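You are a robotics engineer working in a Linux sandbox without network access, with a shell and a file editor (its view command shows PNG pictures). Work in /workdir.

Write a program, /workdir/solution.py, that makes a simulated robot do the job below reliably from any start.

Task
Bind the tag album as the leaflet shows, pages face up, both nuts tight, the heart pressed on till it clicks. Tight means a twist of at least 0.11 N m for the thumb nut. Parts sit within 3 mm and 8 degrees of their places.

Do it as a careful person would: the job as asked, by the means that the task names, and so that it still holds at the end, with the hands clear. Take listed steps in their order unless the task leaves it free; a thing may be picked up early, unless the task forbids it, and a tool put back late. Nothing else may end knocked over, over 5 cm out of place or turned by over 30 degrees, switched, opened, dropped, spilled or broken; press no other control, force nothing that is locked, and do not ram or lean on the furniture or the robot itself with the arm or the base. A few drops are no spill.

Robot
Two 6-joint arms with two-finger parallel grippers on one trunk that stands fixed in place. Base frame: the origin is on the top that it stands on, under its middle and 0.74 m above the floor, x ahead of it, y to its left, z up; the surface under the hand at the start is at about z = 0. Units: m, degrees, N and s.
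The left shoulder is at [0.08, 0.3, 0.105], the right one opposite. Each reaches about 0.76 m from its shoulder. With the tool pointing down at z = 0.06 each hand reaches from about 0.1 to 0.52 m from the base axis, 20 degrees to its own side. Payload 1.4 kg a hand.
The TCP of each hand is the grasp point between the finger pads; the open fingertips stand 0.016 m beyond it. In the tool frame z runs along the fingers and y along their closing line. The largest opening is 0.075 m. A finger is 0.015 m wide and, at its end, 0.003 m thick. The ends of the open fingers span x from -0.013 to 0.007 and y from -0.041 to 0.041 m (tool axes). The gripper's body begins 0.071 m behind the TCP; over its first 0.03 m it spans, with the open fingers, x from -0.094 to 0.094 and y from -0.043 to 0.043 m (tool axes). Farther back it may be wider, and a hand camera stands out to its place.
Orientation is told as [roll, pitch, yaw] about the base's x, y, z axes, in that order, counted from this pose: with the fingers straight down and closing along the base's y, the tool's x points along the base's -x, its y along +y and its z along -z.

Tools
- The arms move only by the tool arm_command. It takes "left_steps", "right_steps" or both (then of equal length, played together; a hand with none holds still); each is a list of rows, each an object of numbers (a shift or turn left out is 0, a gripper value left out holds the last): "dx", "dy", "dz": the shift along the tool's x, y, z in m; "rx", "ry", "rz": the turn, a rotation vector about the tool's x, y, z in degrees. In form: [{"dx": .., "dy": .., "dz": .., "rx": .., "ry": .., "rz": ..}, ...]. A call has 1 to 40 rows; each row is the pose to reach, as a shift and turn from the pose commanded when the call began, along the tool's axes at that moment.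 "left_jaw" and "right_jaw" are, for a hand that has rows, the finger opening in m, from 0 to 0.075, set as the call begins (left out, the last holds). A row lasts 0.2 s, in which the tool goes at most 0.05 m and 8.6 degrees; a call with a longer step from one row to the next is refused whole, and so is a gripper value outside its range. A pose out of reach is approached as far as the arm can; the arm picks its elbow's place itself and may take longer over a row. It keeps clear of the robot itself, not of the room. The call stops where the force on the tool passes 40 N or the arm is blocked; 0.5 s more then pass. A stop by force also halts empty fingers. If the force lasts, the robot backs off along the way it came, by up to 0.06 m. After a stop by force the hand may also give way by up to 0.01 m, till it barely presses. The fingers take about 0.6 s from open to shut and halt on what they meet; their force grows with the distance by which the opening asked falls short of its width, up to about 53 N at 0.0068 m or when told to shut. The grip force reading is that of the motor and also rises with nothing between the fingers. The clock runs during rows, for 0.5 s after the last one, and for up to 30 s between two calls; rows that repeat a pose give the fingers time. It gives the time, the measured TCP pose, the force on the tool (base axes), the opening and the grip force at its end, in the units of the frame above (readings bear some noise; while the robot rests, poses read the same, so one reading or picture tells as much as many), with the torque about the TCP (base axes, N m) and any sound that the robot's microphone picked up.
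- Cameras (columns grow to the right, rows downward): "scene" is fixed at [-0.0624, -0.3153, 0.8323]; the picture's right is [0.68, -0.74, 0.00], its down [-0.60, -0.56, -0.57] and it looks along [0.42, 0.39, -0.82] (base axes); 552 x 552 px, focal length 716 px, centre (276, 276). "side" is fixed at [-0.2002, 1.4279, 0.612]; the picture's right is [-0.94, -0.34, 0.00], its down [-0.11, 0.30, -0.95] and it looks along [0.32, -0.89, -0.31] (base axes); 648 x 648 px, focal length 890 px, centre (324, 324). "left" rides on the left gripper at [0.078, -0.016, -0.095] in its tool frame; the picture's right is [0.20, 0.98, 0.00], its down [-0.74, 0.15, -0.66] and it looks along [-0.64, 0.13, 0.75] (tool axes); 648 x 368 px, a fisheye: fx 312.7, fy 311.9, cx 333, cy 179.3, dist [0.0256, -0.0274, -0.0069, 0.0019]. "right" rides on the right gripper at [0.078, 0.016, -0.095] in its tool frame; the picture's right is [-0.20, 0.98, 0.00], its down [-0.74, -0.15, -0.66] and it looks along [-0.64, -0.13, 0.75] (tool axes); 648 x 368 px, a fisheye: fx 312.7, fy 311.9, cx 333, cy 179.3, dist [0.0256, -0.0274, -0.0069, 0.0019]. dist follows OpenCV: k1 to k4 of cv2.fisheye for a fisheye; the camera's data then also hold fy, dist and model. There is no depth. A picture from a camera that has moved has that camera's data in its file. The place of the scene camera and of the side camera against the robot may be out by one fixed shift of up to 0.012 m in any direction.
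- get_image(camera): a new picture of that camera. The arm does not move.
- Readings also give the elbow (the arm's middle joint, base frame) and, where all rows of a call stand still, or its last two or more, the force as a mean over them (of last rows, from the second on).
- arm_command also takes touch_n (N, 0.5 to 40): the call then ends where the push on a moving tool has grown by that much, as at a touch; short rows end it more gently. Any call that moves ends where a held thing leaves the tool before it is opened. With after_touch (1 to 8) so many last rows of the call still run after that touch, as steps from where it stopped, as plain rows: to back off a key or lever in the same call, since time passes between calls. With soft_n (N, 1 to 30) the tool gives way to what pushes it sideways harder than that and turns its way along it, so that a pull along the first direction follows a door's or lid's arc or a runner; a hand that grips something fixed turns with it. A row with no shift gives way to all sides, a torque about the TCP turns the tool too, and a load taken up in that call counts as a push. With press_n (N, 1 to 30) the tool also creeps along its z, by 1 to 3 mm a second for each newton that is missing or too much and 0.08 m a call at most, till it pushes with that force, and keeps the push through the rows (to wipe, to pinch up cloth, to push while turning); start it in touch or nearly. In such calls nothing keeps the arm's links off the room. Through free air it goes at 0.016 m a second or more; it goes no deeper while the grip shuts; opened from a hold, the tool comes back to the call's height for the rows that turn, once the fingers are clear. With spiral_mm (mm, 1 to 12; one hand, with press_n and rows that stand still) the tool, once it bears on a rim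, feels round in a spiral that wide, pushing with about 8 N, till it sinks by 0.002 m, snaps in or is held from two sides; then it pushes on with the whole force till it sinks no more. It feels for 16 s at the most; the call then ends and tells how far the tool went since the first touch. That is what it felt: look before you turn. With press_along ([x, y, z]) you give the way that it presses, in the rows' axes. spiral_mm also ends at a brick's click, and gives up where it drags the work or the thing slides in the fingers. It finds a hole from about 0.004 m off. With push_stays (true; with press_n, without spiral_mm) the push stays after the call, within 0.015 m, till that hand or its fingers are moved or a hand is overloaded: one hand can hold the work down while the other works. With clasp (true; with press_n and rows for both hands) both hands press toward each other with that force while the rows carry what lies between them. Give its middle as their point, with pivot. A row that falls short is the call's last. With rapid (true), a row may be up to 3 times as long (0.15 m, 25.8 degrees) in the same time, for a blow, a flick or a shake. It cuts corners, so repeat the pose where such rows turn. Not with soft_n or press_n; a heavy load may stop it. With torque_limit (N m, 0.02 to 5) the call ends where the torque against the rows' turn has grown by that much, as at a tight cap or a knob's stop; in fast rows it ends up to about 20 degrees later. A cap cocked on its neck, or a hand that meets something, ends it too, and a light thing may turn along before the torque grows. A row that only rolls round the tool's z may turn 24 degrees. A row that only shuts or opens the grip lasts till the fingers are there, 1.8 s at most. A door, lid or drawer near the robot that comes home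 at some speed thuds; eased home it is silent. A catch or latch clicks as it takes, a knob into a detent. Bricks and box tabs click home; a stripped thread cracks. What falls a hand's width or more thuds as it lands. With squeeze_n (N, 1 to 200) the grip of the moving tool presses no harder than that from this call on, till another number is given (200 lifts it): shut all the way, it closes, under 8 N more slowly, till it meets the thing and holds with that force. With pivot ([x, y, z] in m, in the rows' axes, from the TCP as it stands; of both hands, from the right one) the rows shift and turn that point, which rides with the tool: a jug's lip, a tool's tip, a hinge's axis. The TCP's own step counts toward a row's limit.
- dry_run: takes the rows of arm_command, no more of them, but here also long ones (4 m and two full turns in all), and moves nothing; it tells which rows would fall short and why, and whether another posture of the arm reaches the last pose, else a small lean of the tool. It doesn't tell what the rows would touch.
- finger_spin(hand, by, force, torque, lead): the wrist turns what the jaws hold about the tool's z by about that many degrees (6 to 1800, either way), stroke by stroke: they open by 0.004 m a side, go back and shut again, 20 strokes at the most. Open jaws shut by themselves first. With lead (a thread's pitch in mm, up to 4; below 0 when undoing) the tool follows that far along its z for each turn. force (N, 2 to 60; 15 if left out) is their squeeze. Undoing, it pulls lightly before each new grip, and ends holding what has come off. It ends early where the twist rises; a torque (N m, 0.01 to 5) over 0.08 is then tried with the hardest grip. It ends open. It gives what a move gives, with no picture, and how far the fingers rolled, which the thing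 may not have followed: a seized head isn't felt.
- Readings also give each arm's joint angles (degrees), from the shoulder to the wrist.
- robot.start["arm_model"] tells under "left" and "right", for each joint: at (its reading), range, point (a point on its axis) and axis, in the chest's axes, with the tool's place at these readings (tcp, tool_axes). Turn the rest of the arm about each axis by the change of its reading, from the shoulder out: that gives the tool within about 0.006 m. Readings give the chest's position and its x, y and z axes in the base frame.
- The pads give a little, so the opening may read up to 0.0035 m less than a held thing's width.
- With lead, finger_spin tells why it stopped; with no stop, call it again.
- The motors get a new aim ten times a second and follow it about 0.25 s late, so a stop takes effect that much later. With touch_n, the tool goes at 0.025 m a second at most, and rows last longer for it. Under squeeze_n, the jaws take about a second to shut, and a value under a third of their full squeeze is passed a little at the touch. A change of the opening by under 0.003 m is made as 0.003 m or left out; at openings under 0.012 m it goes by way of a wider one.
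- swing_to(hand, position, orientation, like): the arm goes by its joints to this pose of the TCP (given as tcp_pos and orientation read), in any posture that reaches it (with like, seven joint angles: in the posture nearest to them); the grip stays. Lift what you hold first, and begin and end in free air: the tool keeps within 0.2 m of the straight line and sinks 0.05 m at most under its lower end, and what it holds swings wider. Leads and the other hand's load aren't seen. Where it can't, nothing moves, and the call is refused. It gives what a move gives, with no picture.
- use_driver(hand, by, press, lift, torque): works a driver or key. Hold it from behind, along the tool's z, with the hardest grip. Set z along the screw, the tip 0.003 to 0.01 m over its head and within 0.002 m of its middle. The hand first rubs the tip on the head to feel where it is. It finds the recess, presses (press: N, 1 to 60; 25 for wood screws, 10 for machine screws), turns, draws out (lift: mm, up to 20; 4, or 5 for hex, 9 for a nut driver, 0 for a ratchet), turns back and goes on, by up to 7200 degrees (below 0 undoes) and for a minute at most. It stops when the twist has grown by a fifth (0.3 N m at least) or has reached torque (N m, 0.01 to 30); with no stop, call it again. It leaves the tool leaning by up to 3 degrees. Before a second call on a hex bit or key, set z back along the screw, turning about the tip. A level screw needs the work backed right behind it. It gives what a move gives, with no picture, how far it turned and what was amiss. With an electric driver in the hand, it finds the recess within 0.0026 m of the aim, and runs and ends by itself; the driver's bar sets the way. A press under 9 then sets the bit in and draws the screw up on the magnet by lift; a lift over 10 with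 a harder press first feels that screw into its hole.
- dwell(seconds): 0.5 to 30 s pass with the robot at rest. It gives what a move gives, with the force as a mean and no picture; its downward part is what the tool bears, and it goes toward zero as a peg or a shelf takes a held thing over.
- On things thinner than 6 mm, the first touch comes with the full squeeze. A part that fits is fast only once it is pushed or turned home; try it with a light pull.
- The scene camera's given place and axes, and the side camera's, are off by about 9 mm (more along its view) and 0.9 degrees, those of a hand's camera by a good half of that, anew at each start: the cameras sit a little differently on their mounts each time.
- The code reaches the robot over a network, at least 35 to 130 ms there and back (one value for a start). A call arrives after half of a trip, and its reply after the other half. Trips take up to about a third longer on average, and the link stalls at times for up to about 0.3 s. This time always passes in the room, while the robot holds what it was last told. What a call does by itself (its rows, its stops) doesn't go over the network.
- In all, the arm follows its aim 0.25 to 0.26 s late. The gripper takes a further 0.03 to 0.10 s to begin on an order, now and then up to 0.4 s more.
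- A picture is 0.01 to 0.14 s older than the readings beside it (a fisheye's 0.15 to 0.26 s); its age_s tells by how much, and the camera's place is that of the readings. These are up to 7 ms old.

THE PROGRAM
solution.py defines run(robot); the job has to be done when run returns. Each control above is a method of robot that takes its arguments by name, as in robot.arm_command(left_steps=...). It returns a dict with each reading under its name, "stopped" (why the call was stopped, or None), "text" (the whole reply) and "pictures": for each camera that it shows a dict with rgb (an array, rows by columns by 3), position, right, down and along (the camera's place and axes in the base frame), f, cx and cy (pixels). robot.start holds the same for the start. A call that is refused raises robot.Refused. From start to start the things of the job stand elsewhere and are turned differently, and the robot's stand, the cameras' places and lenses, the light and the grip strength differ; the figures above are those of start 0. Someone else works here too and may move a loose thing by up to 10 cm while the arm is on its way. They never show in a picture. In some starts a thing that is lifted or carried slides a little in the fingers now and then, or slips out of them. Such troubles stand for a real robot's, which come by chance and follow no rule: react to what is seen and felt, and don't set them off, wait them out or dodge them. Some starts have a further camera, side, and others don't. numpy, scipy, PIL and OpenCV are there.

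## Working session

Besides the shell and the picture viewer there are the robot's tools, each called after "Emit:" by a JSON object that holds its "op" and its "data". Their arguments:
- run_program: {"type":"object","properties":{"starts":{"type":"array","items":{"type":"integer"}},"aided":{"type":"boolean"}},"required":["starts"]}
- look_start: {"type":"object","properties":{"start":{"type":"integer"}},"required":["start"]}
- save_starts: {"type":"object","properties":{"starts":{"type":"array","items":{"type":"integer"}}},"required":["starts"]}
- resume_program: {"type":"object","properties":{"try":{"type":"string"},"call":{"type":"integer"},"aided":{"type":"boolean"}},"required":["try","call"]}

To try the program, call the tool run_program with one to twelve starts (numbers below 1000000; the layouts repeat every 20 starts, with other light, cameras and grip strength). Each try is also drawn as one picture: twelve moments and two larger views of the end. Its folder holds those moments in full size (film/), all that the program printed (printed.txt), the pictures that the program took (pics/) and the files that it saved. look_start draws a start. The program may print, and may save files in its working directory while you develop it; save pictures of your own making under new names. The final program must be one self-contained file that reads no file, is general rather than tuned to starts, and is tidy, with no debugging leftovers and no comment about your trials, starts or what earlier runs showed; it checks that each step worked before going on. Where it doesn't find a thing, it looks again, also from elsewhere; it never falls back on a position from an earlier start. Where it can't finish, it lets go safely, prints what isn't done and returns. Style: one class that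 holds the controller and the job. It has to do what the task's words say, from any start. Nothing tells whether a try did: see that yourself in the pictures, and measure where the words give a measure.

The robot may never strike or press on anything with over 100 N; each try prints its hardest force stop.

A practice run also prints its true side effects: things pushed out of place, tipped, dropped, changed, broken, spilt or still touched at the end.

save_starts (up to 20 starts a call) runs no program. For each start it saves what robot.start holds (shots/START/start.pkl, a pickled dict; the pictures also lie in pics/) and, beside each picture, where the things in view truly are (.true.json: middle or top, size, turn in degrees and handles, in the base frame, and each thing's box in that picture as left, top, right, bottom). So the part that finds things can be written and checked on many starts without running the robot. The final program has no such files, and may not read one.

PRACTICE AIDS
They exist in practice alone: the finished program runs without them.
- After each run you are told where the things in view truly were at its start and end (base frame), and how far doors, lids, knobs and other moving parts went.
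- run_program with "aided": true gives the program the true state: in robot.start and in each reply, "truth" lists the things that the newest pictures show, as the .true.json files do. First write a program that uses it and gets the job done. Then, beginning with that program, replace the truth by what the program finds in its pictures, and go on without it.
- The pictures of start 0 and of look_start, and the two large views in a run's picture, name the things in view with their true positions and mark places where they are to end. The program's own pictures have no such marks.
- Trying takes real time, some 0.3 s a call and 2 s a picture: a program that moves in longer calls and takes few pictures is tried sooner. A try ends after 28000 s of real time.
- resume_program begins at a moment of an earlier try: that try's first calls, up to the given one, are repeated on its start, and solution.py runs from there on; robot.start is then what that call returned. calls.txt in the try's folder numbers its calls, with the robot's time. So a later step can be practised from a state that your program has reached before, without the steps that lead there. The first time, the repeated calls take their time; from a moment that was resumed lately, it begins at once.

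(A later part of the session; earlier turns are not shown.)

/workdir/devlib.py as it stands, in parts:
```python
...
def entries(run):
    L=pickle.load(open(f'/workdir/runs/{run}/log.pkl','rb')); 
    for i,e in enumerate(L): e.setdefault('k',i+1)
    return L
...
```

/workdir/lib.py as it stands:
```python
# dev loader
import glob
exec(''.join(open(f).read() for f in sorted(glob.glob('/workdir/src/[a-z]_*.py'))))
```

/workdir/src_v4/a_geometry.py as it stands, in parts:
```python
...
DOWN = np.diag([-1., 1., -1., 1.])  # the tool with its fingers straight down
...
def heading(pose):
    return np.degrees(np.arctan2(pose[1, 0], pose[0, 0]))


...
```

Emit:
{"op": "run_program", "data": {"starts": [20,23,25,26,28,29]}}

```text
start 20: the program ran to its end; ended at 1523 s after 603 calls; force stops 0; side effects: none; picture: runs/040_start20/film.png
truly, at the start (base frame, m): spine strip middle [0.307, -0.045, 0.021], turned 0.0 degrees; album page middle [0.377, 0.27, 0.022], turned -90.0 degrees; spine strip middle [0.307, -0.091, 0.021], turned 0.0 degrees; album page middle [0.277, 0.27, 0.022], turned -90.0 degrees; spine strip middle [0.307, -0.137, 0.021], turned 0.0 degrees; album page middle [0.472, 0.27, 0.022], turned -90.0 degrees; spine strip middle [0.307, -0.183, 0.021], turned 0.0 degrees; album front cover middle [0.467, -0.125, 0.023], turned -90.0 degrees; thumb nut middle [0.415, -0.004, 0.017], turned -146.0 degrees; thumb nut middle [0.505, 0.083, 0.017], turned 89.0 degrees; heart brad middle [0.417, 0.07, 0.018], turned 41.0 degrees; folded teal t-shirt middle [0.332, -0.334, 0.03], turned -89.0 degrees; folded teal t-shirt middle [0.338, -0.329, 0.01], turned -91.0 degrees; yellow t-shirt middle [0.364, 0.483, 0.037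], its own corners (two of the hem, then the upper outer ends) [[0.378, 0.434, 0.005], [0.318, 0.452, 0.006], [0.277, 0.481, 0.005], [0.377, 0.518, 0.006]], the middle of its top edge [0.318, 0.465, 0.051], 18% lying open; t-shirt basket middle [0.352, 0.48, 0.033], turned 0.0 degrees; album kit board middle [0.372, 0.07, 0.01], turned -90.0 degrees
truly, at the end (base frame, m): spine strip middle [0.356, 0.07, 0.015], turned -90.0 degrees; album page middle [0.337, 0.07, 0.021], turned -90.0 degrees; spine strip middle [0.356, 0.069, 0.022], turned -90.0 degrees; album page middle [0.338, 0.07, 0.028], turned -90.0 degrees; spine strip middle [0.356, 0.07, 0.029], turned 90.0 degrees; album page middle [0.337, 0.069, 0.035], turned -91.0 degrees; spine strip middle [0.356, 0.069, 0.036], turned 90.0 degrees; album front cover middle [0.337, 0.07, 0.043], turned -91.0 degrees; thumb nut middle [0.356, 0.03, 0.047], turned -111.0 degrees; thumb nut middle [0.356, 0.11, 0.047], turned -99.0 degrees; heart brad middle [0.329, 0.039, 0.049], turned -92.0 degrees; folded teal t-shirt middle [0.332, -0.334, 0.03], turned -89.0 degrees; folded teal t-shirt middle [0.338, -0.329, 0.01], turned -91.0 degrees; yellow t-shirt middle [0.364, 0.483, 0.037], its own corners (two of the hem, then the upper outer ends) [[0.378, 0.434, 0.005], [0.318, 0.452, 0.006], [0.277, 0.481, 0.005], [0.377, 0.518, 0.006]], the middle of its top edge [0.318, 0.465, 0.051], 18% lying open; t-shirt basket middle [0.352, 0.48, 0.033], turned 0.0 degrees; album back cover middle [0.337, 0.07, 0.029], turned -90.0 degrees
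  search 5 thumb nut (array([133.02,  12.56,   0.  ]), 0, 0)
  search 5 thumb nut (array([ 43.31, -74.57,   0.  ]), 0, 0)
  search 5 heart (array([46.21, -1.09,  5.36]), 130, 0)
== spine strip call 10 t 38
TAKE 13 spine strip left 32 [ 0.  14.  14.5] [-90.   0.   0.] ()
  dips 3
== green page call 47 t 131
TAKE 49 green page left 72 [  0. -20.  15.] [-90.   0.   0.] ()
== spine strip call 69 t 184
TAKE 71 spine strip left 32 [-0.   2.9 15.3] [-90. -12.   0.] ()
== blue page call 95 t 246
TAKE 97 blue page left 72 [  0. -20.  15.] [-90.   0.   0.] ()
== spine strip call 117 t 298
TAKE 120 spine strip right 32 [-0.   2.9 15.3] [-90. -12.   0.] ()
  dips 8
== pink page call 205 t 510
TAKE 208 pink page left 72 [  0. -20.  15.] [-90.   0.   0.] ()
  dips 2
== spine strip call 234 t 587
TAKE 237 spine strip right 32 [-0.  16.9 18.3] [-90. -12.   0.] ()
  dips 5
== front cover call 273 t 688
TAKE 275 front cover right 72 [-0.  32.3 15.8] [ 90. -24.   0.] ()
== thumb nut call 303 t 755
  search 306 thumb nut (array([133.18,  12.56,   0.  ]), 0, 0)
TAKE 311 thumb nut left 36 [ 0.  0. 20.] [90.  0.  0.] ()
  stroke 417 left 31 z 31.8 free 0.06 [0.14 0.29 0.3 ]
== thumb nut call 421 t 1056
  search 424 thumb nut (array([ 43.74, -74.06,   0.  ]), 0, 0)
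TAKE 433 thumb nut left 36 [-0. -0. 20.] [-150.    0.    0.] ()
  stroke 540 left 31 z 31.8 free 0.05 [0.23 0.25 0.25]
== heart call 542 t 1366
  search 544 heart (array([46.6 , -0.86,  5.41]), 132, 0)
TAKE 555 heart left 44 [ 1.9 -0.  18.9] [180.  13.   0.] ()
LAYBY 564 heart [45.  85.   5.3] 45.00000000000001
TAKE 571 heart left 44 [-1.1 -0.  19.7] [ -0. -26.   0.] ()
   [598 arm_command] None | left joints allow a turn about the tool's z of: [170.0, -70.0] / heard: snap
The album is bound.
cpu 78.392304267 t 1523.0

start 23: the program ran to its end; ended at 1383 s after 566 calls; force stops 0; side effects: none; picture: runs/040_start23/film.png
truly, at the start (base frame, m): spine strip middle [0.257, -0.045, 0.021], turned 0.0 degrees; album page middle [0.327, 0.27, 0.022], turned -90.0 degrees; spine strip middle [0.257, -0.091, 0.021], turned 0.0 degrees; album page middle [0.227, 0.27, 0.022], turned -90.0 degrees; spine strip middle [0.257, -0.137, 0.021], turned 0.0 degrees; album page middle [0.422, 0.27, 0.022], turned -90.0 degrees; spine strip middle [0.257, -0.183, 0.021], turned 0.0 degrees; album front cover middle [0.417, -0.125, 0.023], turned -90.0 degrees; thumb nut middle [0.38, 0.162, 0.017], turned -80.0 degrees; thumb nut middle [0.341, -0.091, 0.017], turned 103.0 degrees; heart brad middle [0.46, 0.146, 0.018], turned -24.0 degrees; folded teal t-shirt middle [0.282, -0.334, 0.03], turned -89.0 degrees; folded teal t-shirt middle [0.288, -0.329, 0.01], turned -91.0 degrees; yellow t-shirt middle [0.314, 0.483, 0.037], its own corners (two of the hem, then the upper outer ends) [[0.328, 0.434, 0.005], [0.268, 0.452, 0.006], [0.227, 0.481, 0.005], [0.327, 0.518, 0.006]], the middle of its top edge [0.268, 0.465, 0.051], 18% lying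 open; t-shirt basket middle [0.302, 0.48, 0.033], turned 0.0 degrees; album kit board middle [0.322, 0.07, 0.01], turned -90.0 degrees
truly, at the end (base frame, m): spine strip middle [0.306, 0.07, 0.015], turned -90.0 degrees; album page middle [0.287, 0.07, 0.021], turned -90.0 degrees; spine strip middle [0.306, 0.07, 0.022], turned -90.0 degrees; album page middle [0.287, 0.07, 0.028], turned -90.0 degrees; spine strip middle [0.306, 0.07, 0.029], turned 90.0 degrees; album page middle [0.287, 0.07, 0.035], turned -90.0 degrees; spine strip middle [0.306, 0.07, 0.036], turned 90.0 degrees; album front cover middle [0.287, 0.07, 0.043], turned -90.0 degrees; thumb nut middle [0.306, 0.03, 0.047], turned -90.0 degrees; thumb nut middle [0.306, 0.11, 0.047], turned 149.0 degrees; heart brad middle [0.279, 0.039, 0.049], turned -90.0 degrees; folded teal t-shirt middle [0.282, -0.334, 0.03], turned -89.0 degrees; yellow t-shirt middle [0.314, 0.483, 0.037], its own corners (two of the hem, then the upper outer ends) [[0.328, 0.434, 0.005], [0.268, 0.452, 0.006], [0.227, 0.481, 0.005], [0.327, 0.518, 0.006]], the middle of its top edge [0.268, 0.465, 0.051], 18% lying open; folded teal t-shirt middle [0.288, -0.329, 0.01], turned -91.0 degrees; t-shirt basket middle [0.302, 0.48, 0.033], turned 0.0 degrees; album back cover middle [0.287, 0.07, 0.029], turned -90.0 degrees
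  search 5 thumb nut (array([  19.23, -161.75,    0.  ]), 0, 0)
  search 5 thumb nut (array([58.75, 92.18,  0.  ]), 0, 0)
  search 5 heart (array([137.19,  74.45,   5.33]), 66, 0)
== spine strip call 10 t 38
TAKE 13 spine strip left 32 [ 0.   0.  14.5] [-90.   0.   0.] ()
  dips 2
== green page call 41 t 117
TAKE 43 green page left 72 [  0. -20.  15.] [-90.   0.   0.] ()
== spine strip call 63 t 168
TAKE 65 spine strip left 32 [-0.   2.9 15.3] [-90. -12.   0.] ()
  dips 6
== blue page call 117 t 294
TAKE 119 blue page left 72 [  0. -20.  15.] [-90.   0.   0.] ()
  dips 3
== spine strip call 147 t 365
TAKE 150 spine strip right 32 [-0.   2.9 15.3] [-90. -12.   0.] ()
  dips 2
== pink page call 176 t 438
TAKE 179 pink page left 72 [  0. -20.  15.] [-90.   0.   0.] ()
  dips 3
== spine strip call 207 t 520
TAKE 210 spine strip right 32 [-0.   2.9 18.3] [-90. -12.   0.] ()
== front cover call 232 t 583
TAKE 234 front cover right 72 [-0.  17.1 15.8] [ 90. -12.   0.] ()
== thumb nut call 264 t 653
  search 266 thumb nut (array([  19.9 , -160.78,    0.  ]), 0, 0)
TAKE 275 thumb nut left 36 [ 0.  0. 20.] [-150.    0.    0.] ()
  held: opening 18.8 grip [-0.1  0.  22.2] [-150.    0.    0.]
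  stroke 383 left 31 z 31.4 free 0.05 [0.15 0.3  0.15]
== thumb nut call 385 t 952
  search 387 thumb nut (array([59.49, 91.32,  0.  ]), 0, 0)
TAKE 396 thumb nut left 36 [-0. -0. 20.] [-120.    0.    0.] ()
  stroke 520 left 31 z 31.2 free 0.05 [0.11 0.18 0.16]
  stroke 527 left 31 z 31.1 free 0.05 [0.38 0.29 0.32]
== heart call 531 t 1285
  search 533 heart (array([137.88,  74.67,   5.35]), 67, 0)
TAKE 535 heart left 44 [-1.1  0.  19.7] [  0. -26.  -0.] ()
   [561 arm_command] None | left joints allow a turn about the tool's z of: [180.0, -60.0] / heard: snap
The album is bound.
cpu 70.505723575 t 1383.3

start 25: the program ran to its end; ended at 1893 s after 756 calls; force stops 0; side effects: none; picture: runs/040_start25/film.png
truly, at the start (base frame, m): spine strip middle [0.207, 0.005, 0.021], turned 0.0 degrees; album page middle [0.277, 0.32, 0.022], turned -90.0 degrees; spine strip middle [0.207, -0.041, 0.021], turned 0.0 degrees; album page middle [0.177, 0.32, 0.022], turned -90.0 degrees; spine strip middle [0.207, -0.087, 0.021], turned 0.0 degrees; album page middle [0.372, 0.32, 0.022], turned -90.0 degrees; spine strip middle [0.207, -0.133, 0.021], turned 0.0 degrees; album front cover middle [0.367, -0.075, 0.023], turned -90.0 degrees; thumb nut middle [0.389, 0.024, 0.017], turned 120.0 degrees; thumb nut middle [0.405, 0.214, 0.017], turned 19.0 degrees; heart brad middle [0.299, -0.012, 0.018], turned 43.0 degrees; folded teal t-shirt middle [0.232, -0.284, 0.03], turned -89.0 degrees; folded teal t-shirt middle [0.238, -0.279, 0.01], turned -91.0 degrees; album leaflet middle [0.542, 0.12, 0.133], turned -90.0 degrees; album kit board middle [0.272, 0.12, 0.01], turned -90.0 degrees; album back cover middle [0.237, 0.12, 0.029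], turned -90.0 degrees
truly, at the end (base frame, m): spine strip middle [0.257, 0.04, 0.02], turned -95.0 degrees; album page middle [0.276, 0.038, 0.025], turned 85.0 degrees; spine strip middle [0.257, 0.039, 0.027], turned -95.0 degrees; album page middle [0.276, 0.037, 0.032], turned 85.0 degrees; spine strip middle [0.257, 0.038, 0.034], turned -95.0 degrees; album page middle [0.277, 0.037, 0.039], turned 85.0 degrees; spine strip middle [0.258, 0.039, 0.041], turned -95.0 degrees; album front cover middle [0.276, 0.036, 0.047], turned 85.0 degrees; thumb nut middle [0.261, 0.077, 0.059], turned 59.0 degrees; thumb nut middle [0.253, -0.002, 0.049], turned 166.0 degrees; heart brad middle [0.3, -0.033, 0.018], turned 14.0 degrees; folded teal t-shirt middle [0.232, -0.284, 0.03], turned -89.0 degrees; folded teal t-shirt middle [0.238, -0.279, 0.01], turned -91.0 degrees; yellow t-shirt middle [0.264, 0.533, 0.037], its own corners (two of the hem, then the upper outer ends) [[0.278, 0.484, 0.005], [0.218, 0.502, 0.006], [0.177, 0.531, 0.005], [0.277, 0.568, 0.006]], the middle of its top edge [0.218, 0.515, 0.051], 18% lying open; t-shirt basket middle [0.252, 0.53, 0.033], turned 0.0 degrees; album kit board middle [0.272, 0.12, 0.01], turned -90.0 degrees
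s post [611].
  search 613 thumb nut (array([-14.7 , -41.05,  36.27]), 0, 0)
  search 615 thumb nut (array([-13.85, -42.46,  33.58]), 0, 0)
TAKE 624 thumb nut left 36 [-0.  -0.  20.3] [-150.    0.    0.] ()
Setback: the thumb nut has come off its post [648].
  search 650 thumb nut None
  search 652 thumb nut (array([ -10.93, -165.8 ,    0.  ]), 0, 0)
  search 655 thumb nut None
  search 658 thumb nut None
Setback: the thumb nut is not where it was seen [658].
  search 660 thumb nut (array([ -13.5 , -141.69,    0.  ]), 0, 0)
  search 663 thumb nut None
  search 666 thumb nut None
Setback: the thumb nut is not where it was seen [666].
  search 668 thumb nut (array([ -10.16, -142.34,    0.  ]), 0, 0)
  search 671 thumb nut None
  search 674 thumb nut None
Setback: the thumb nut is not where it was seen [674].
  search 676 thumb nut None
  search 678 thumb nut (array([ -8.  , -54.7 ,  31.49]), 0, 17)
  search 680 thumb nut None
  search 683 thumb nut None
Setback: the thumb nut is not where it was seen [683].
  search 685 thumb nut None
  search 688 thumb nut (array([ -10.7 , -166.04,    0.  ]), 0, 0)
  search 691 thumb nut None
  search 694 thumb nut None
Setback: the thumb nut is not where it was seen [694].
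  search 696 thumb nut None
  search 698 thumb nut (array([ -7.84, -54.45,  31.54]), 0, 17)
  search 700 thumb nut None
  search 703 thumb nut None
Setback: the thumb nut is not where it was seen [703].
  search 705 thumb nut None
  search 708 thumb nut (array([  3.63, -85.45,   0.  ]), 0, 0)
  search 710 thumb nut None
  search 713 thumb nut None
Setback: the thumb nut is not where it was seen [713].
  search 715 thumb nut None
  search 718 thumb nut (array([  3.26, -85.56,   0.  ]), 0, 0)
  search 720 thumb nut None
  search 723 thumb nut None
Setback: the thumb nut is not where it was seen [723].
  search 725 thumb nut None
  search 728 thumb nut (array([ -10.57, -165.81,    0.  ]), 0, 0)
  search 731 thumb nut None
  search 734 thumb nut None
Setback: the thumb nut is not where it was seen [734].
  search 736 thumb nut (array([ -11.14, -141.14,    0.  ]), 0, 0)
  search 739 thumb nut None
  search 742 thumb nut (array([  -9.65, -139.36,    0.  ]), 0, 0)
TAKE 751 thumb nut left 36 [ 0.  0. 20.] [-150.    0.    0.] ()
  search 754 thumb nut (array([-16.01, -41.56,  37.07]), 0, 0)
Setback: the thumb nut is not where it was seen [754].
Stopping: the thumb nut could not be put in its place [754].
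Not in place: thumb nut, heart.
cpu 182.706798355 t 1892.8

start 26: the program ran to its end; ended at 1315 s after 454 calls; force stops 0; side effects: none; picture: runs/040_start26/film.png
truly, at the start (base frame, m): spine strip middle [0.307, -0.145, 0.021], turned 0.0 degrees; album page middle [0.377, 0.17, 0.022], turned -90.0 degrees; spine strip middle [0.307, -0.191, 0.021], turned 0.0 degrees; album page middle [0.277, 0.17, 0.022], turned -90.0 degrees; spine strip middle [0.307, -0.237, 0.021], turned 0.0 degrees; album page middle [0.472, 0.17, 0.022], turned -90.0 degrees; spine strip middle [0.307, -0.283, 0.021], turned 0.0 degrees; album front cover middle [0.467, -0.225, 0.023], turned -90.0 degrees; thumb nut middle [0.367, 0.062, 0.017], turned 151.0 degrees; thumb nut middle [0.502, -0.091, 0.017], turned 30.0 degrees; heart brad middle [0.493, -0.045, 0.018], turned 126.0 degrees; yellow t-shirt middle [0.364, 0.383, 0.037], its own corners (two of the hem, then the upper outer ends) [[0.378, 0.334, 0.005], [0.318, 0.352, 0.006], [0.277, 0.381, 0.005], [0.377, 0.418, 0.006]], the middle of its top edge [0.318, 0.365, 0.051], 18% lying open; t-shirt basket middle [0.352, 0.38, 0.033], turned 0.0 degrees; folded teal t-shirt middle [0.332, -0.434, 0.03], turned -89.0 degrees; folded teal t-shirt middle [0.338, -0.429, 0.01], turned -91.0 degrees; album kit board middle [0.372, -0.03, 0.01], turned -90.0 degrees
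truly, at the end (base frame, m): spine strip middle [0.356, -0.03, 0.015], turned 90.0 degrees; album page middle [0.336, -0.03, 0.021], turned -90.0 degrees; spine strip middle [0.356, -0.03, 0.022], turned 90.0 degrees; album page middle [0.336, -0.03, 0.028], turned -90.0 degrees; spine strip middle [0.355, -0.03, 0.029], turned 90.0 degrees; album page middle [0.336, -0.03, 0.034], turned -90.0 degrees; spine strip middle [0.383, -0.086, 0.016], turned 76.0 degrees; album front cover middle [0.467, -0.225, 0.023], turned -90.0 degrees; thumb nut middle [0.367, 0.062, 0.017], turned 151.0 degrees; thumb nut middle [0.502, -0.091, 0.017], turned 30.0 degrees; heart brad middle [0.493, -0.045, 0.018], turned 126.0 degrees; folded teal t-shirt middle [0.332, -0.434, 0.03], turned -89.0 degrees; yellow t-shirt middle [0.364, 0.383, 0.037], its own corners (two of the hem, then the upper outer ends) [[0.378, 0.334, 0.005], [0.318, 0.352, 0.006], [0.277, 0.381, 0.005], [0.377, 0.418, 0.006]], the middle of its top edge [0.318, 0.365, 0.051], 18% lying open; t-shirt basket middle [0.352, 0.38, 0.033], turned 0.0 degrees; folded teal t-shirt middle [0.338, -0.429, 0.01], turned -91.0 degrees; album back cover middle [0.337, -0.03, 0.029], turned -90.0 degrees
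89,  28.71]), -179, 4)
  search 302 spine strip None
  search 305 spine strip (array([-21.45,   3.46,  27.71]), -178, 4)
TAKE 307 spine strip left 32 [-0.  -2.9 18.7] [ 90. -12.   0.] ()
Setback: the fingers have not closed on the spine strip [320].
  search 324 spine strip None
  search 327 spine strip None
Setback: the spine strip is not where it was seen [327].
  search 329 spine strip None
  search 331 spine strip (array([-19.68,   5.65,  28.3 ]), -179, 3)
  search 334 spine strip None
  search 337 spine strip (array([-21.41,   3.3 ,  27.59]), -178, 4)
TAKE 339 spine strip left 32 [ -0.  -16.9  18.3] [ 90. -12.   0.] ()
Setback: the fingers have not closed on the spine strip [352].
  search 356 spine strip None
  search 359 spine strip None
Setback: the spine strip is not where it was seen [359].
  search 361 spine strip None
  search 363 spine strip (array([-19.56,   5.4 ,  28.08]), -179, 3)
  search 366 spine strip None
  search 369 spine strip None
Setback: the spine strip is not where it was seen [369].
  search 371 spine strip None
  search 373 spine strip (array([-19.67,   5.44,  28.24]), -179, 3)
  search 376 spine strip None
  search 379 spine strip (array([-21.55,   3.43,  27.89]), -178, 4)
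TAKE 381 spine strip left 32 [-0.  -2.9 18.5] [ 90. -12.   0.] ()
Setback: the fingers have not closed on the spine strip [394].
  search 398 spine strip None
  search 401 spine strip None
Setback: the spine strip is not where it was seen [401].
  search 403 spine strip None
  search 405 spine strip (array([-19.76,   5.75,  28.52]), -179, 3)
  search 408 spine strip None
  search 411 spine strip None
Setback: the spine strip is not where it was seen [411].
  search 413 spine strip None
  search 415 spine strip (array([-19.76,   5.77,  28.58]), -179, 4)
  search 418 spine strip None
  search 421 spine strip (array([-21.39,   3.48,  27.61]), -178, 4)
TAKE 423 spine strip left 32 [-0.  -2.9 18.7] [ 90. -12.   0.] ()
Setback: the fingers have not closed on the spine strip [436].
  search 440 spine strip None
  search 443 spine strip None
Setback: the spine strip is not where it was seen [443].
  search 445 spine strip None
  search 447 spine strip (array([-19.84,   5.8 ,  28.63]), -179, 4)
  search 450 spine strip None
  search 453 spine strip None
Setback: the spine strip is not where it was seen [453].
Stopping: the spine strip could not be put in its place [453].
Not in place: spine strip, front cover, thumb nut, thumb nut, heart.
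cpu 172.090376837 t 1315.2

start 28: the program ran to its end; ended at 1557 s after 657 calls; force stops 0; side effects: none; picture: runs/040_start28/film.png
truly, at the start (base frame, m): spine strip middle [0.257, -0.095, 0.021], turned 0.0 degrees; album page middle [0.327, 0.22, 0.022], turned -90.0 degrees; spine strip middle [0.257, -0.141, 0.021], turned 0.0 degrees; album page middle [0.227, 0.22, 0.022], turned -90.0 degrees; spine strip middle [0.257, -0.187, 0.021], turned 0.0 degrees; album page middle [0.422, 0.22, 0.022], turned -90.0 degrees; spine strip middle [0.257, -0.233, 0.021], turned 0.0 degrees; album front cover middle [0.417, -0.175, 0.023], turned -90.0 degrees; thumb nut middle [0.397, -0.006, 0.017], turned -129.0 degrees; thumb nut middle [0.433, -0.08, 0.017], turned -164.0 degrees; heart brad middle [0.454, -0.033, 0.018], turned -125.0 degrees; folded teal t-shirt middle [0.282, -0.384, 0.03], turned -89.0 degrees; yellow t-shirt middle [0.314, 0.433, 0.037], its own corners (two of the hem, then the upper outer ends) [[0.328, 0.384, 0.005], [0.268, 0.402, 0.006], [0.227, 0.431, 0.005], [0.327, 0.468, 0.006]], the middle of its top edge [0.268, 0.415, 0.051], 18% lying open; folded teal t-shirt middle [0.288, -0.379, 0.01], turned -91.0 degrees; t-shirt basket middle [0.302, 0.43, 0.033], turned 0.0 degrees; album kit board middle [0.322, 0.02, 0.01], turned -90.0 degrees
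truly, at the end (base frame, m): spine strip middle [0.307, 0.02, 0.015], turned 90.0 degrees; album page middle [0.288, 0.02, 0.021], turned -90.0 degrees; spine strip middle [0.307, 0.02, 0.022], turned 90.0 degrees; album page middle [0.287, 0.021, 0.028], turned -90.0 degrees; spine strip middle [0.306, 0.02, 0.029], turned 90.0 degrees; album page middle [0.287, 0.02, 0.035], turned -91.0 degrees; spine strip middle [0.306, 0.02, 0.036], turned 89.0 degrees; album front cover middle [0.287, 0.02, 0.043], turned -91.0 degrees; thumb nut middle [0.306, 0.06, 0.047], turned -98.0 degrees; thumb nut middle [0.306, -0.02, 0.047], turned -131.0 degrees; heart brad middle [0.279, -0.01, 0.049], turned -89.0 degrees; folded teal t-shirt middle [0.282, -0.384, 0.03], turned -89.0 degrees; yellow t-shirt middle [0.314, 0.433, 0.037], its own corners (two of the hem, then the upper outer ends) [[0.328, 0.384, 0.005], [0.268, 0.402, 0.006], [0.227, 0.431, 0.005], [0.327, 0.468, 0.006]], the middle of its top edge [0.268, 0.415, 0.051], 18% lying open; folded teal t-shirt middle [0.288, -0.379, 0.01], turned -91.0 degrees; t-shirt basket middle [0.302, 0.43, 0.033], turned 0.0 degrees; red tape gun middle [0.111, 0.72, 0.029], turned 0.0 degrees
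0.   0.] ()
  dips 2
== green page call 47 t 136
TAKE 50 green page left 72 [  0. -20.  15.] [-90.   0.   0.] ()
  dips 2
== spine strip call 82 t 223
TAKE 85 spine strip right 32 [ 0.   0.  14.5] [-90.   0.   0.] ()
  dips 2
== blue page call 117 t 308
TAKE 120 blue page left 72 [  0. -20.  15.] [-90.   0.   0.] ()
== spine strip call 148 t 384
TAKE 151 spine strip right 32 [ 0.   0.  14.5] [-90.   0.   0.] ()
== pink page call 173 t 447
TAKE 176 pink page left 72 [  0. -20.  15.] [-90.   0.   0.] ()
== spine strip call 198 t 512
TAKE 201 spine strip right 32 [ 0.  14.  17.5] [-90.   0.   0.] ()
  dips 4
== front cover call 243 t 619
TAKE 245 front cover right 72 [ 0.  0. 15.] [90.  0.  0.] ()
== thumb nut call 265 t 669
  search 267 thumb nut (array([ 75.4, -26.3,   0. ]), 0, 0)
TAKE 276 thumb nut left 36 [ 0. -0. 20.] [-150.    0.    0.] ()
  stroke 389 left 31 z 31.6 free 0.07 [0.12 0.18 0.16]
  stroke 398 left 31 z 31.2 free 0.07 [0.27 0.11 0.11]
== thumb nut call 400 t 992
  search 403 thumb nut (array([ 112.33, -100.13,    0.  ]), 0, 0)
TAKE 412 thumb nut right 36 [-0.  0. 20.] [-60.   0.   0.] ()
  stroke 528 right 31 z 31.3 free 0.06 [0.18 0.16 0.14]
  stroke 535 right 31 z 30.6 free 0.06 [0.26 0.29 0.27]
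== heart call 539 t 1312
  search 543 heart (array([154.77, 115.15,  -0.73]), 3, 4)
SHOVE 560 heart
   [566 arm_command] stopped in row 7 (left hand): the force on the tool changed by as much as was asked; the commanded pose now lies on the row's line, as far along as the tool got | left joints allow a turn about the tool's z of: [150.0, -90.0] / stopped in row 7 (left hand): the force on the tool changed by as much as was asked; the commanded pose now lies on the row's line, as far along as the tool got
  after 567
Setback: the heart is out of reach [567].
  search 570 heart (array([155.9 ,  82.79,   2.17]), -8, 7)
SHOVE 587 heart
  after 594
Setback: the heart is out of reach [594].
  search 597 heart (array([135.1 , -57.19,   0.67]), -36, 2)
  search 600 heart None
Setback: the heart is not where it was seen [600].
  search 602 heart (array([133.38, -52.94,   3.65]), -32, 2)
  search 604 heart (array([131.71, -53.21,   5.74]), -34, 0)
TAKE 608 heart right 44 [-3.8 -0.  18.7] [  0. -39.  -0.] ()
LAYBY 615 heart [ 45.  -85.    5.3] 0.0
TAKE 622 heart right 44 [-1.1 -0.  19.7] [ -0. -26.   0.] ()
   [652 arm_command] None | right joints allow a turn about the tool's z of: [60.0, -180.0] / heard: snap
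The album is bound.
cpu 89.876203108 t 1557.4

start 29: the program ran to its end; ended at 1364 s after 605 calls; force stops 0; side effects: none; picture: runs/040_start29/film.png
truly, at the start (base frame, m): spine strip middle [0.207, 0.005, 0.021], turned 0.0 degrees; album page middle [0.277, 0.32, 0.022], turned -90.0 degrees; spine strip middle [0.207, -0.041, 0.021], turned 0.0 degrees; album page middle [0.177, 0.32, 0.022], turned -90.0 degrees; spine strip middle [0.207, -0.087, 0.021], turned 0.0 degrees; album page middle [0.372, 0.32, 0.022], turned -90.0 degrees; spine strip middle [0.207, -0.133, 0.021], turned 0.0 degrees; album front cover middle [0.367, -0.075, 0.023], turned -90.0 degrees; thumb nut middle [0.403, 0.134, 0.017], turned -44.0 degrees; thumb nut middle [0.296, -0.005, 0.017], turned 125.0 degrees; heart brad middle [0.292, 0.057, 0.018], turned 112.0 degrees; folded teal t-shirt middle [0.232, -0.284, 0.03], turned -89.0 degrees; folded teal t-shirt middle [0.238, -0.279, 0.01], turned -91.0 degrees; album leaflet middle [0.539, 0.113, 0.133], turned -90.0 degrees; album kit board middle [0.272, 0.12, 0.01], turned -90.0 degrees; album back cover middle [0.237, 0.12, 0.029], turned -90.0 degrees
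truly, at the end (base frame, m): spine strip middle [0.256, 0.12, 0.015], turned -90.0 degrees; album page middle [0.237, 0.12, 0.021], turned -90.0 degrees; spine strip middle [0.256, 0.12, 0.022], turned -90.0 degrees; album page middle [0.238, 0.12, 0.028], turned -90.0 degrees; spine strip middle [0.256, 0.119, 0.029], turned 90.0 degrees; album page middle [0.237, 0.12, 0.035], turned -90.0 degrees; spine strip middle [0.256, 0.119, 0.036], turned 90.0 degrees; album front cover middle [0.237, 0.12, 0.043], turned -90.0 degrees; thumb nut middle [0.256, 0.08, 0.047], turned -74.0 degrees; thumb nut middle [0.256, 0.16, 0.047], turned 169.0 degrees; heart brad middle [0.229, 0.089, 0.049], turned -92.0 degrees; folded teal t-shirt middle [0.232, -0.284, 0.03], turned -89.0 degrees; folded teal t-shirt middle [0.238, -0.279, 0.01], turned -91.0 degrees; yellow t-shirt middle [0.264, 0.533, 0.037], its own corners (two of the hem, then the upper outer ends) [[0.278, 0.484, 0.005], [0.218, 0.502, 0.006], [0.177, 0.531, 0.005], [0.277, 0.568, 0.006]], the middle of its top edge [0.218, 0.515, 0.051], 18% lying open; t-shirt basket middle [0.252, 0.53, 0.033], turned 0.0 degrees; album back cover middle [0.237, 0.12, 0.029], turned -90.0 degrees
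 ]), 0, 0)
  search 5 thumb nut (array([131.22,  13.44,   0.  ]), 0, 0)
  search 5 heart (array([ 21.39, -63.37,   5.31]), -158, 0)
== spine strip call 10 t 37
TAKE 13 spine strip left 32 [ 0.   0.  14.5] [-90.   0.   0.] ()
== green page call 37 t 105
TAKE 39 green page left 72 [  0. -20.  15.] [-90.   0.   0.] ()
== spine strip call 59 t 156
TAKE 61 spine strip left 32 [ 0.   0.  14.5] [-90.   0.   0.] ()
== blue page call 85 t 217
TAKE 138 blue page left 72 [ 0.  38.  17.6] [90.  0.  0.] ()
LAYBY 146 blue page [  5. 200.   8.] 0.0
TAKE 153 blue page left 72 [ -0. -20.  15.] [-90.   0.   0.] ()
  dips 3
== spine strip call 184 t 347
TAKE 186 spine strip left 32 [ 0.   0.  14.5] [90.  0.  0.] ()
  dips 2
== pink page call 210 t 410
TAKE 212 pink page left 72 [  0. -20.  15.] [-90.   0.   0.] ()
== spine strip call 232 t 461
TAKE 234 spine strip left 32 [ 0.   0.  17.5] [90.  0.  0.] ()
== front cover call 258 t 522
TAKE 260 front cover left 72 [-0.   2.9 15.8] [-90. -12.   0.] ()
  dips 3
== thumb nut call 290 t 597
  search 293 thumb nut (array([  25.05, -124.29,    0.  ]), 0, 0)
TAKE 299 thumb nut left 36 [ 0.  0. 20.] [-150.    0.    0.] ()
  stroke 398 left 31 z 32.3 free 0.06 [0.14]
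  stroke 407 left 31 z 31.7 free 0.06 [0.2  0.14 0.16]
  stroke 414 left 31 z 31.5 free 0.06 [0.17 0.21 0.2 ]
== thumb nut call 416 t 930
  search 418 thumb nut (array([132.03,  13.63,   0.  ]), 0, 0)
TAKE 427 thumb nut left 36 [ 0.  0. 20.] [-90.   0.   0.] ()
  stroke 557 left 31 z 31.2 free 0.05 [0.2  0.16 0.13]
  stroke 566 left 31 z 30.5 free 0.05 [0.26 0.18 0.11]
== heart call 568 t 1256
  search 570 heart (array([ 21.74, -63.25,   5.34]), -159, 0)
TAKE 572 heart left 44 [-1.6  0.  19.4] [180.  26.   0.] ()
   [599 arm_command] None | left joints allow a turn about the tool's z of: [10.0, -240.0] / heard: snap
Setback: the heart has not clicked home [603].
Setback: the heart has not clicked home [603].
Setback: the heart has not clicked home [603].
Setback: the heart has not clicked home [603].
Setback: the heart has not clicked home [603].
Setback: the heart has not clicked home [603].
Setback: the heart has not clicked home [603].
Setback: the heart has not clicked home [603].
Setback: the heart has not clicked home [603].
Setback: the heart has not clicked home [603].
Setback: the heart has not clicked home [603].
Setback: the heart has not clicked home [603].
Stopping: the heart could not be put in its place [603].
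Not in place: heart.
cpu 70.630592285 t 1363.5
```

```bash
cd /workdir; grep -n "" runs/040_start25/printed.txt | sed -n 22,62p; cat nutlog.py; cat al.py; cat show2.py
```

```text
22:TAKE 272 pink page left 72 [  0. -20.  15.] [-90.   0.   0.] ()
23:== spine strip call 298 t 619
24:TAKE 300 spine strip left 32 [ 0.   0.  17.5] [90.  0.  0.] ()
25:  dips 2
26:== front cover call 326 t 685
27:TAKE 328 front cover left 72 [-0.   2.9 15.8] [-90. -12.   0.] ()
28:== thumb nut call 348 t 735
29:  search 350 thumb nut (array([133.75,  93.95,   0.  ]), 0, 0)
30:TAKE 355 thumb nut left 36 [ 0. -0. 20.] [-90.   0.   0.] ()
31:Setback: the thumb nut has come off its post [414].
32:  search 416 thumb nut (array([-16.48,  41.45,  37.02]), 0, 0)
33:  search 418 thumb nut (array([-14.87,  40.18,  33.56]), 0, 0)
34:  stroke 456 left 31 z 32.4 free 0.06 [0.22 0.2 ]
35:Setback: the thumb nut has come off its post [457].
36:  search 459 thumb nut (array([-13.67,  39.44,  30.57]), 0, 0)
37:  search 461 thumb nut (array([-13.63,  39.4 ,  30.62]), 0, 1)
38:  stroke 475 left 31 z 31.3 free 0.06 [0.13 0.16 0.1 ]
39:Setback: the thumb nut has come off its post [476].
40:  search 478 thumb nut (array([-15.08,  40.43,  33.6 ]), 0, 1)
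41:  search 480 thumb nut (array([-16.65,  41.51,  37.06]), 0, 0)
42:  stroke 493 left 31 z 31.1 free 0.06 [0.17 0.27 0.26]
43:Setback: the thumb nut has come off its post [494].
44:  search 496 thumb nut (array([-15.06,  40.48,  33.57]), 0, 0)
45:  search 498 thumb nut (array([-15.2 ,  39.99,  33.6 ]), 0, 0)
46:Setback: the thumb nut has come off its post [503].
47:  search 505 thumb nut (array([-13.8 ,  39.13,  30.56]), 0, 0)
48:  search 507 thumb nut (array([-16.19,  40.98,  36.23]), 0, 0)
49:Setback: the thumb nut has come off its post [514].
50:  search 516 thumb nut (array([-15.3 ,  40.14,  33.55]), 0, 0)
51:  search 518 thumb nut (array([-15.19,  40.16,  33.6 ]), 0, 0)
52:Setback: the thumb nut has come off its post [523].
53:  search 525 thumb nut (array([-16.8 ,  41.46,  37.05]), 0, 0)
54:  search 527 thumb nut (array([-16.69,  41.54,  37.11]), 0, 0)
55:Setback: the thumb nut has come off its post [534].
56:  search 536 thumb nut (array([-16.76,  41.2 ,  37.05]), 0, 0)
57:  search 538 thumb nut (array([ 1.18, 28.87,  0.  ]), 0, 0)
58:SHOVE 557 thumb nut
59:  after 557
60:Setback: the thumb nut is out of reach [557].
61:  search 559 thumb nut (array([-15.87,  40.63,  36.24]), 0, 0)
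62:Setback: the thumb nut has come off its post [566].
# nt.py RUN: strokes vs the nuts' true turn
import pickle,sys,numpy as np
C=pickle.load(open(f'runs/{sys.argv[1]}/calls.pkl','rb')); lo=int(sys.argv[2]); hi=int(sys.argv[3])
last=None; sq=None; pend=None
for n,k,kw,o in C:
    if not lo<=n<=hi: continue
    if k=='get_image' and o.get('truth'):
        N=[t for t in o['truth'] if 'nut' in t['name'] and t['centre'][2]>.04]
        s=' '.join('z%.2f a%.1f'%(t['centre'][2]*1000,t.get('turn',t.get('yaw',0))) for t in N)
        if pend: print(pend,'->',s); pend=None
    if k=='arm_command':
        arm='left' if 'left_steps' in kw else 'right'
        if 'squeeze_n' in kw: sq=kw['squeeze_n']; g=o[arm+'_grasp_force']; w=o[arm+'_gripper_width']; t0=o[arm+'_wrist_torque'][2]; nx=n+1
        elif sq and n==nx and len(kw[arm+'_steps'])>15:
            pend='%d sq %d grip %.0f/%.0f w %.1f/%.1f T0 %.2f T %s F %s %s'%(n,sq,g,o[arm+'_grasp_force'],w*1000,o[arm+'_gripper_width']*1000,t0,o[arm+'_wrist_torque'],o[arm+'_force'],'STOP' if o['stopped'] else '')
# al.py RUN from to : looks with tool and held pose
from devlib import *
import sys,pickle
run=sys.argv[1]; a,z=int(sys.argv[2]),int(sys.argv[3])
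C={n:(k,kw,o) for n,k,kw,o in pickle.load(open(f'runs/{run}/calls.pkl','rb'))}
eul=lambda P:Rotation.from_matrix(P[:3,:3]).as_euler('ZYX',degrees=True).round(1)
for e in entries(run):
    if a<=e['n']<=z:
        h=e['held']; o=C[e['n']][2]; p=C[e['n']-1]
        st=p[1].get(e['arm']+'_steps',[{}])[-1]
        print(e['n'],e['arm'][0],'ok' if e['ok'] else 'FAIL','cmd',np.array([st.get(k,0)*1000 for k in('dx','dy','dz')]).round(1),'tool',e['tool'][:3,3].round(1),'d',(e['tool']-e['pred'])[:3,3].round(1),'op %.1f'%e['opening'],
          '' if h is None or e['poses'][h] is None else 'held %d %s %s'%(h,e['poses'][h][:3,3].round(1),eul(e['poses'][h])),
          [(t['centre'],t['tilt']) for t in (o.get('truth') or []) if len(sys.argv)>4 and any(w in t['name'] for w in sys.argv[4:]) and t['centre'][2]>.025])
# show2.py RUN thing_index n n ... : close-ups (raw and overlay) around one thing or the tool
from devlib import *
import sys
run=sys.argv[1]; ti=int(sys.argv[2]); ns=list(map(int,sys.argv[3:])); E={e['n']:e for e in entries(run)}; o=[]
for n in ns:
    e=E[n]; v=getview(run,e); b=things(e); t=b.things[ti]
    X=apply(t.pose,[0,0,5]) if t.pose is not None else apply(e['tool'],[0,0,14])
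    for im,s in ((None,1),(overlay(v.rgb,v,b.known(),3),3)):
        c=crop(v,X,62,372,im,s).copy(); cv2.putText(c,str(n),(5,20),0,.7,(255,0,0),2); o.append(c)
sheet(o,4)
```

View /workdir/runs/040_start25/film.png

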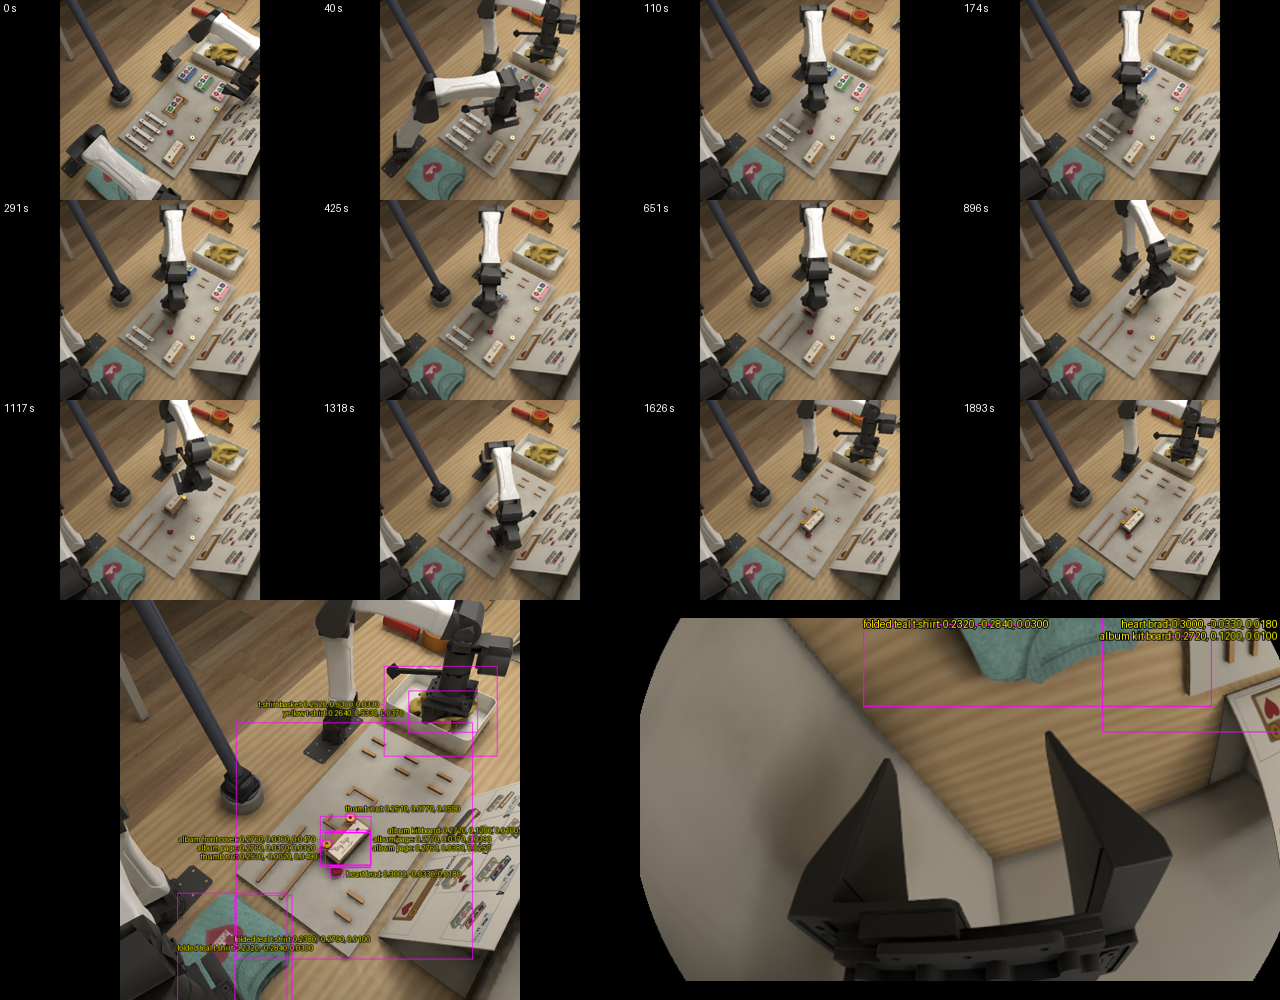

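```bash
cd /workdir; grep -n "" runs/040_start25/printed.txt | sed -n 62,80p; python show2.py 040_start25 13 407 414 457 476 494 503
```

```text
62:Setback: the thumb nut has come off its post [566].
63:  search 568 thumb nut (array([-16.73,  41.51,  37.04]), 0, 0)
64:  search 570 thumb nut (array([-16.5 ,  41.04,  36.22]), 0, 0)
65:== thumb nut call 578 t 1283
66:  search 580 thumb nut (array([117.64, -96.89,   0.  ]), 0, 0)
67:TAKE 589 thumb nut left 36 [-0.  0. 20.] [-120.    0.    0.] ()
68:Setback: the thumb nut has come off its post [611].
69:  search 613 thumb nut (array([-14.7 , -41.05,  36.27]), 0, 0)
70:  search 615 thumb nut (array([-13.85, -42.46,  33.58]), 0, 0)
71:TAKE 624 thumb nut left 36 [-0.  -0.  20.3] [-150.    0.    0.] ()
72:Setback: the thumb nut has come off its post [648].
73:  search 650 thumb nut None
74:  search 652 thumb nut (array([ -10.93, -165.8 ,    0.  ]), 0, 0)
75:  search 655 thumb nut None
76:  search 658 thumb nut None
77:Setback: the thumb nut is not where it was seen [658].
78:  search 660 thumb nut (array([ -13.5 , -141.69,    0.  ]), 0, 0)
79:  search 663 thumb nut None
80:  search 666 thumb nut NoneTraceback (most recent call last):
  File "/workdir/show2.py", line 6, in <module>
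    e=E[n]; v=getview(run,e); b=things(e); t=b.things[ti]
      ~^^^
KeyError: 407
```

View /workdir/v/a.png

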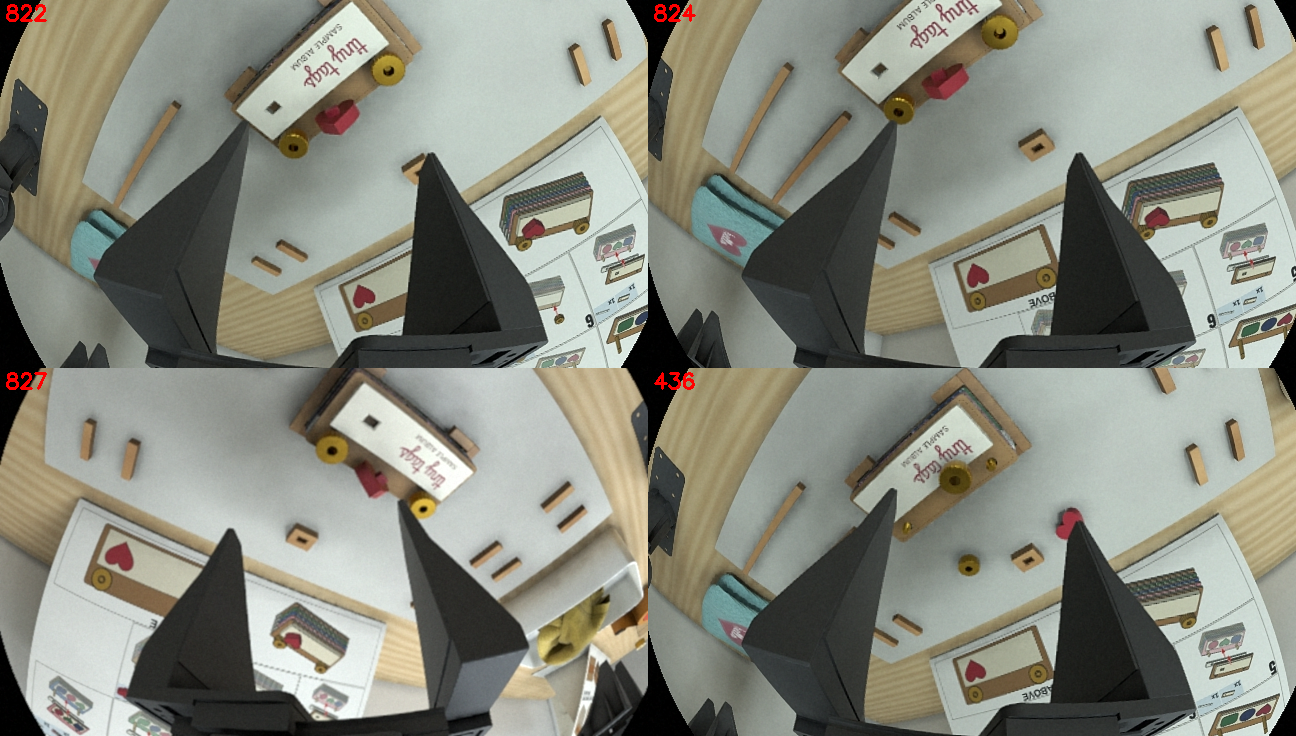

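```bash
cd /workdir; python - <<'EOF'
from devlib import *
for e in entries('040_start25'):
    if 370<e['n']<505:
        p=e['poses'][13]; print(e['n'],e['ok'],e['tool'][:3,3].round(1),round(heading(e['tool']@DOWN)),'op %.0f'%e['opening'],None if p is None else p[:3,3].round(1))
EOF
python show2.py 040_start25 13 414 457 476 494 503 611
```

```text
374 True [-16.7  39.7  56.1] 71 op 34 [-15.8  40.   36.5]
376 True [-15.4  39.8  57.8] 71 op 34 [-15.8  39.9  36.8]
382 True [-15.8  39.6  57.9] 70 op 34 [-15.8  39.9  36.3]
388 True [-17.2  40.1  57.5] 70 op 34 [-15.8  39.9  36. ]
394 True [-16.7  39.8  57.3] 70 op 34 [-15.8  39.9  35.1]
396 True [-15.5  40.4  56. ] 71 op 34 [-15.8  40.   35.1]
402 True [-16.7  40.1  56.2] 70 op 34 [-15.8  40.   34.3]
408 True [-17.   40.4  54.9] 70 op 34 [-15.8  40.   33.5]
414 True [-17.1  39.5  55.4] 70 op 34 [-15.8  40.   33.5]
416 True [-35.2  63.6 125.2] -42 op 75 [-16.5  41.4  37. ]
418 True [-34.7  65.4 125.6] -42 op 75 [-14.9  40.2  33.6]
423 True [-13.6  39.   78. ] 70 op 33 [-15.8  40.   32.5]
425 True [-15.5  40.6  55.4] 71 op 33 [-15.8  40.   33.1]
441 True [-17.3  40.2  54.5] 71 op 34 [-15.9  40.   32.4]
457 True [-16.9  39.1  54.7] 70 op 34 [-15.9  40.   32.4]
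459 True [-35.8  63.  124.6] -42 op 74 [-13.7  39.4  30.6]
461 True [-33.7  63.5 124.7] -42 op 74 [-13.6  39.4  30.6]
466 True [-12.6  38.9  76.2] 71 op 34 [-15.9  40.   31.3]
468 True [-16.2  40.6  54.7] 71 op 34 [-15.8  40.   31.3]
476 True [-16.8  38.6  54.8] 70 op 34 [-15.8  40.   31.3]
478 True [-35.7  63.2 124.7] -43 op 75 [-15.1  40.4  33.6]
480 True [-34.6  64.1 124.9] -42 op 75 [-16.6  41.5  37.1]
485 True [-15.9  40.1  82.3] 70 op 35 [-15.9  40.   31.3]
487 True [-14.9  40.8  54.5] 71 op 35 [-15.9  40.   31.1]
494 True [-17.1  40.   54.1] 70 op 34 [-15.9  40.   31.1]
496 True [-36.1  64.  125.1] -42 op 74 [-15.1  40.5  33.6]
498 True [-34.3  64.5 125. ] -42 op 74 [-15.2  40.   33.6]
503 True [-14.7  39.9  78.6] 71 op 34 [-15.2  40.   33.6]
```

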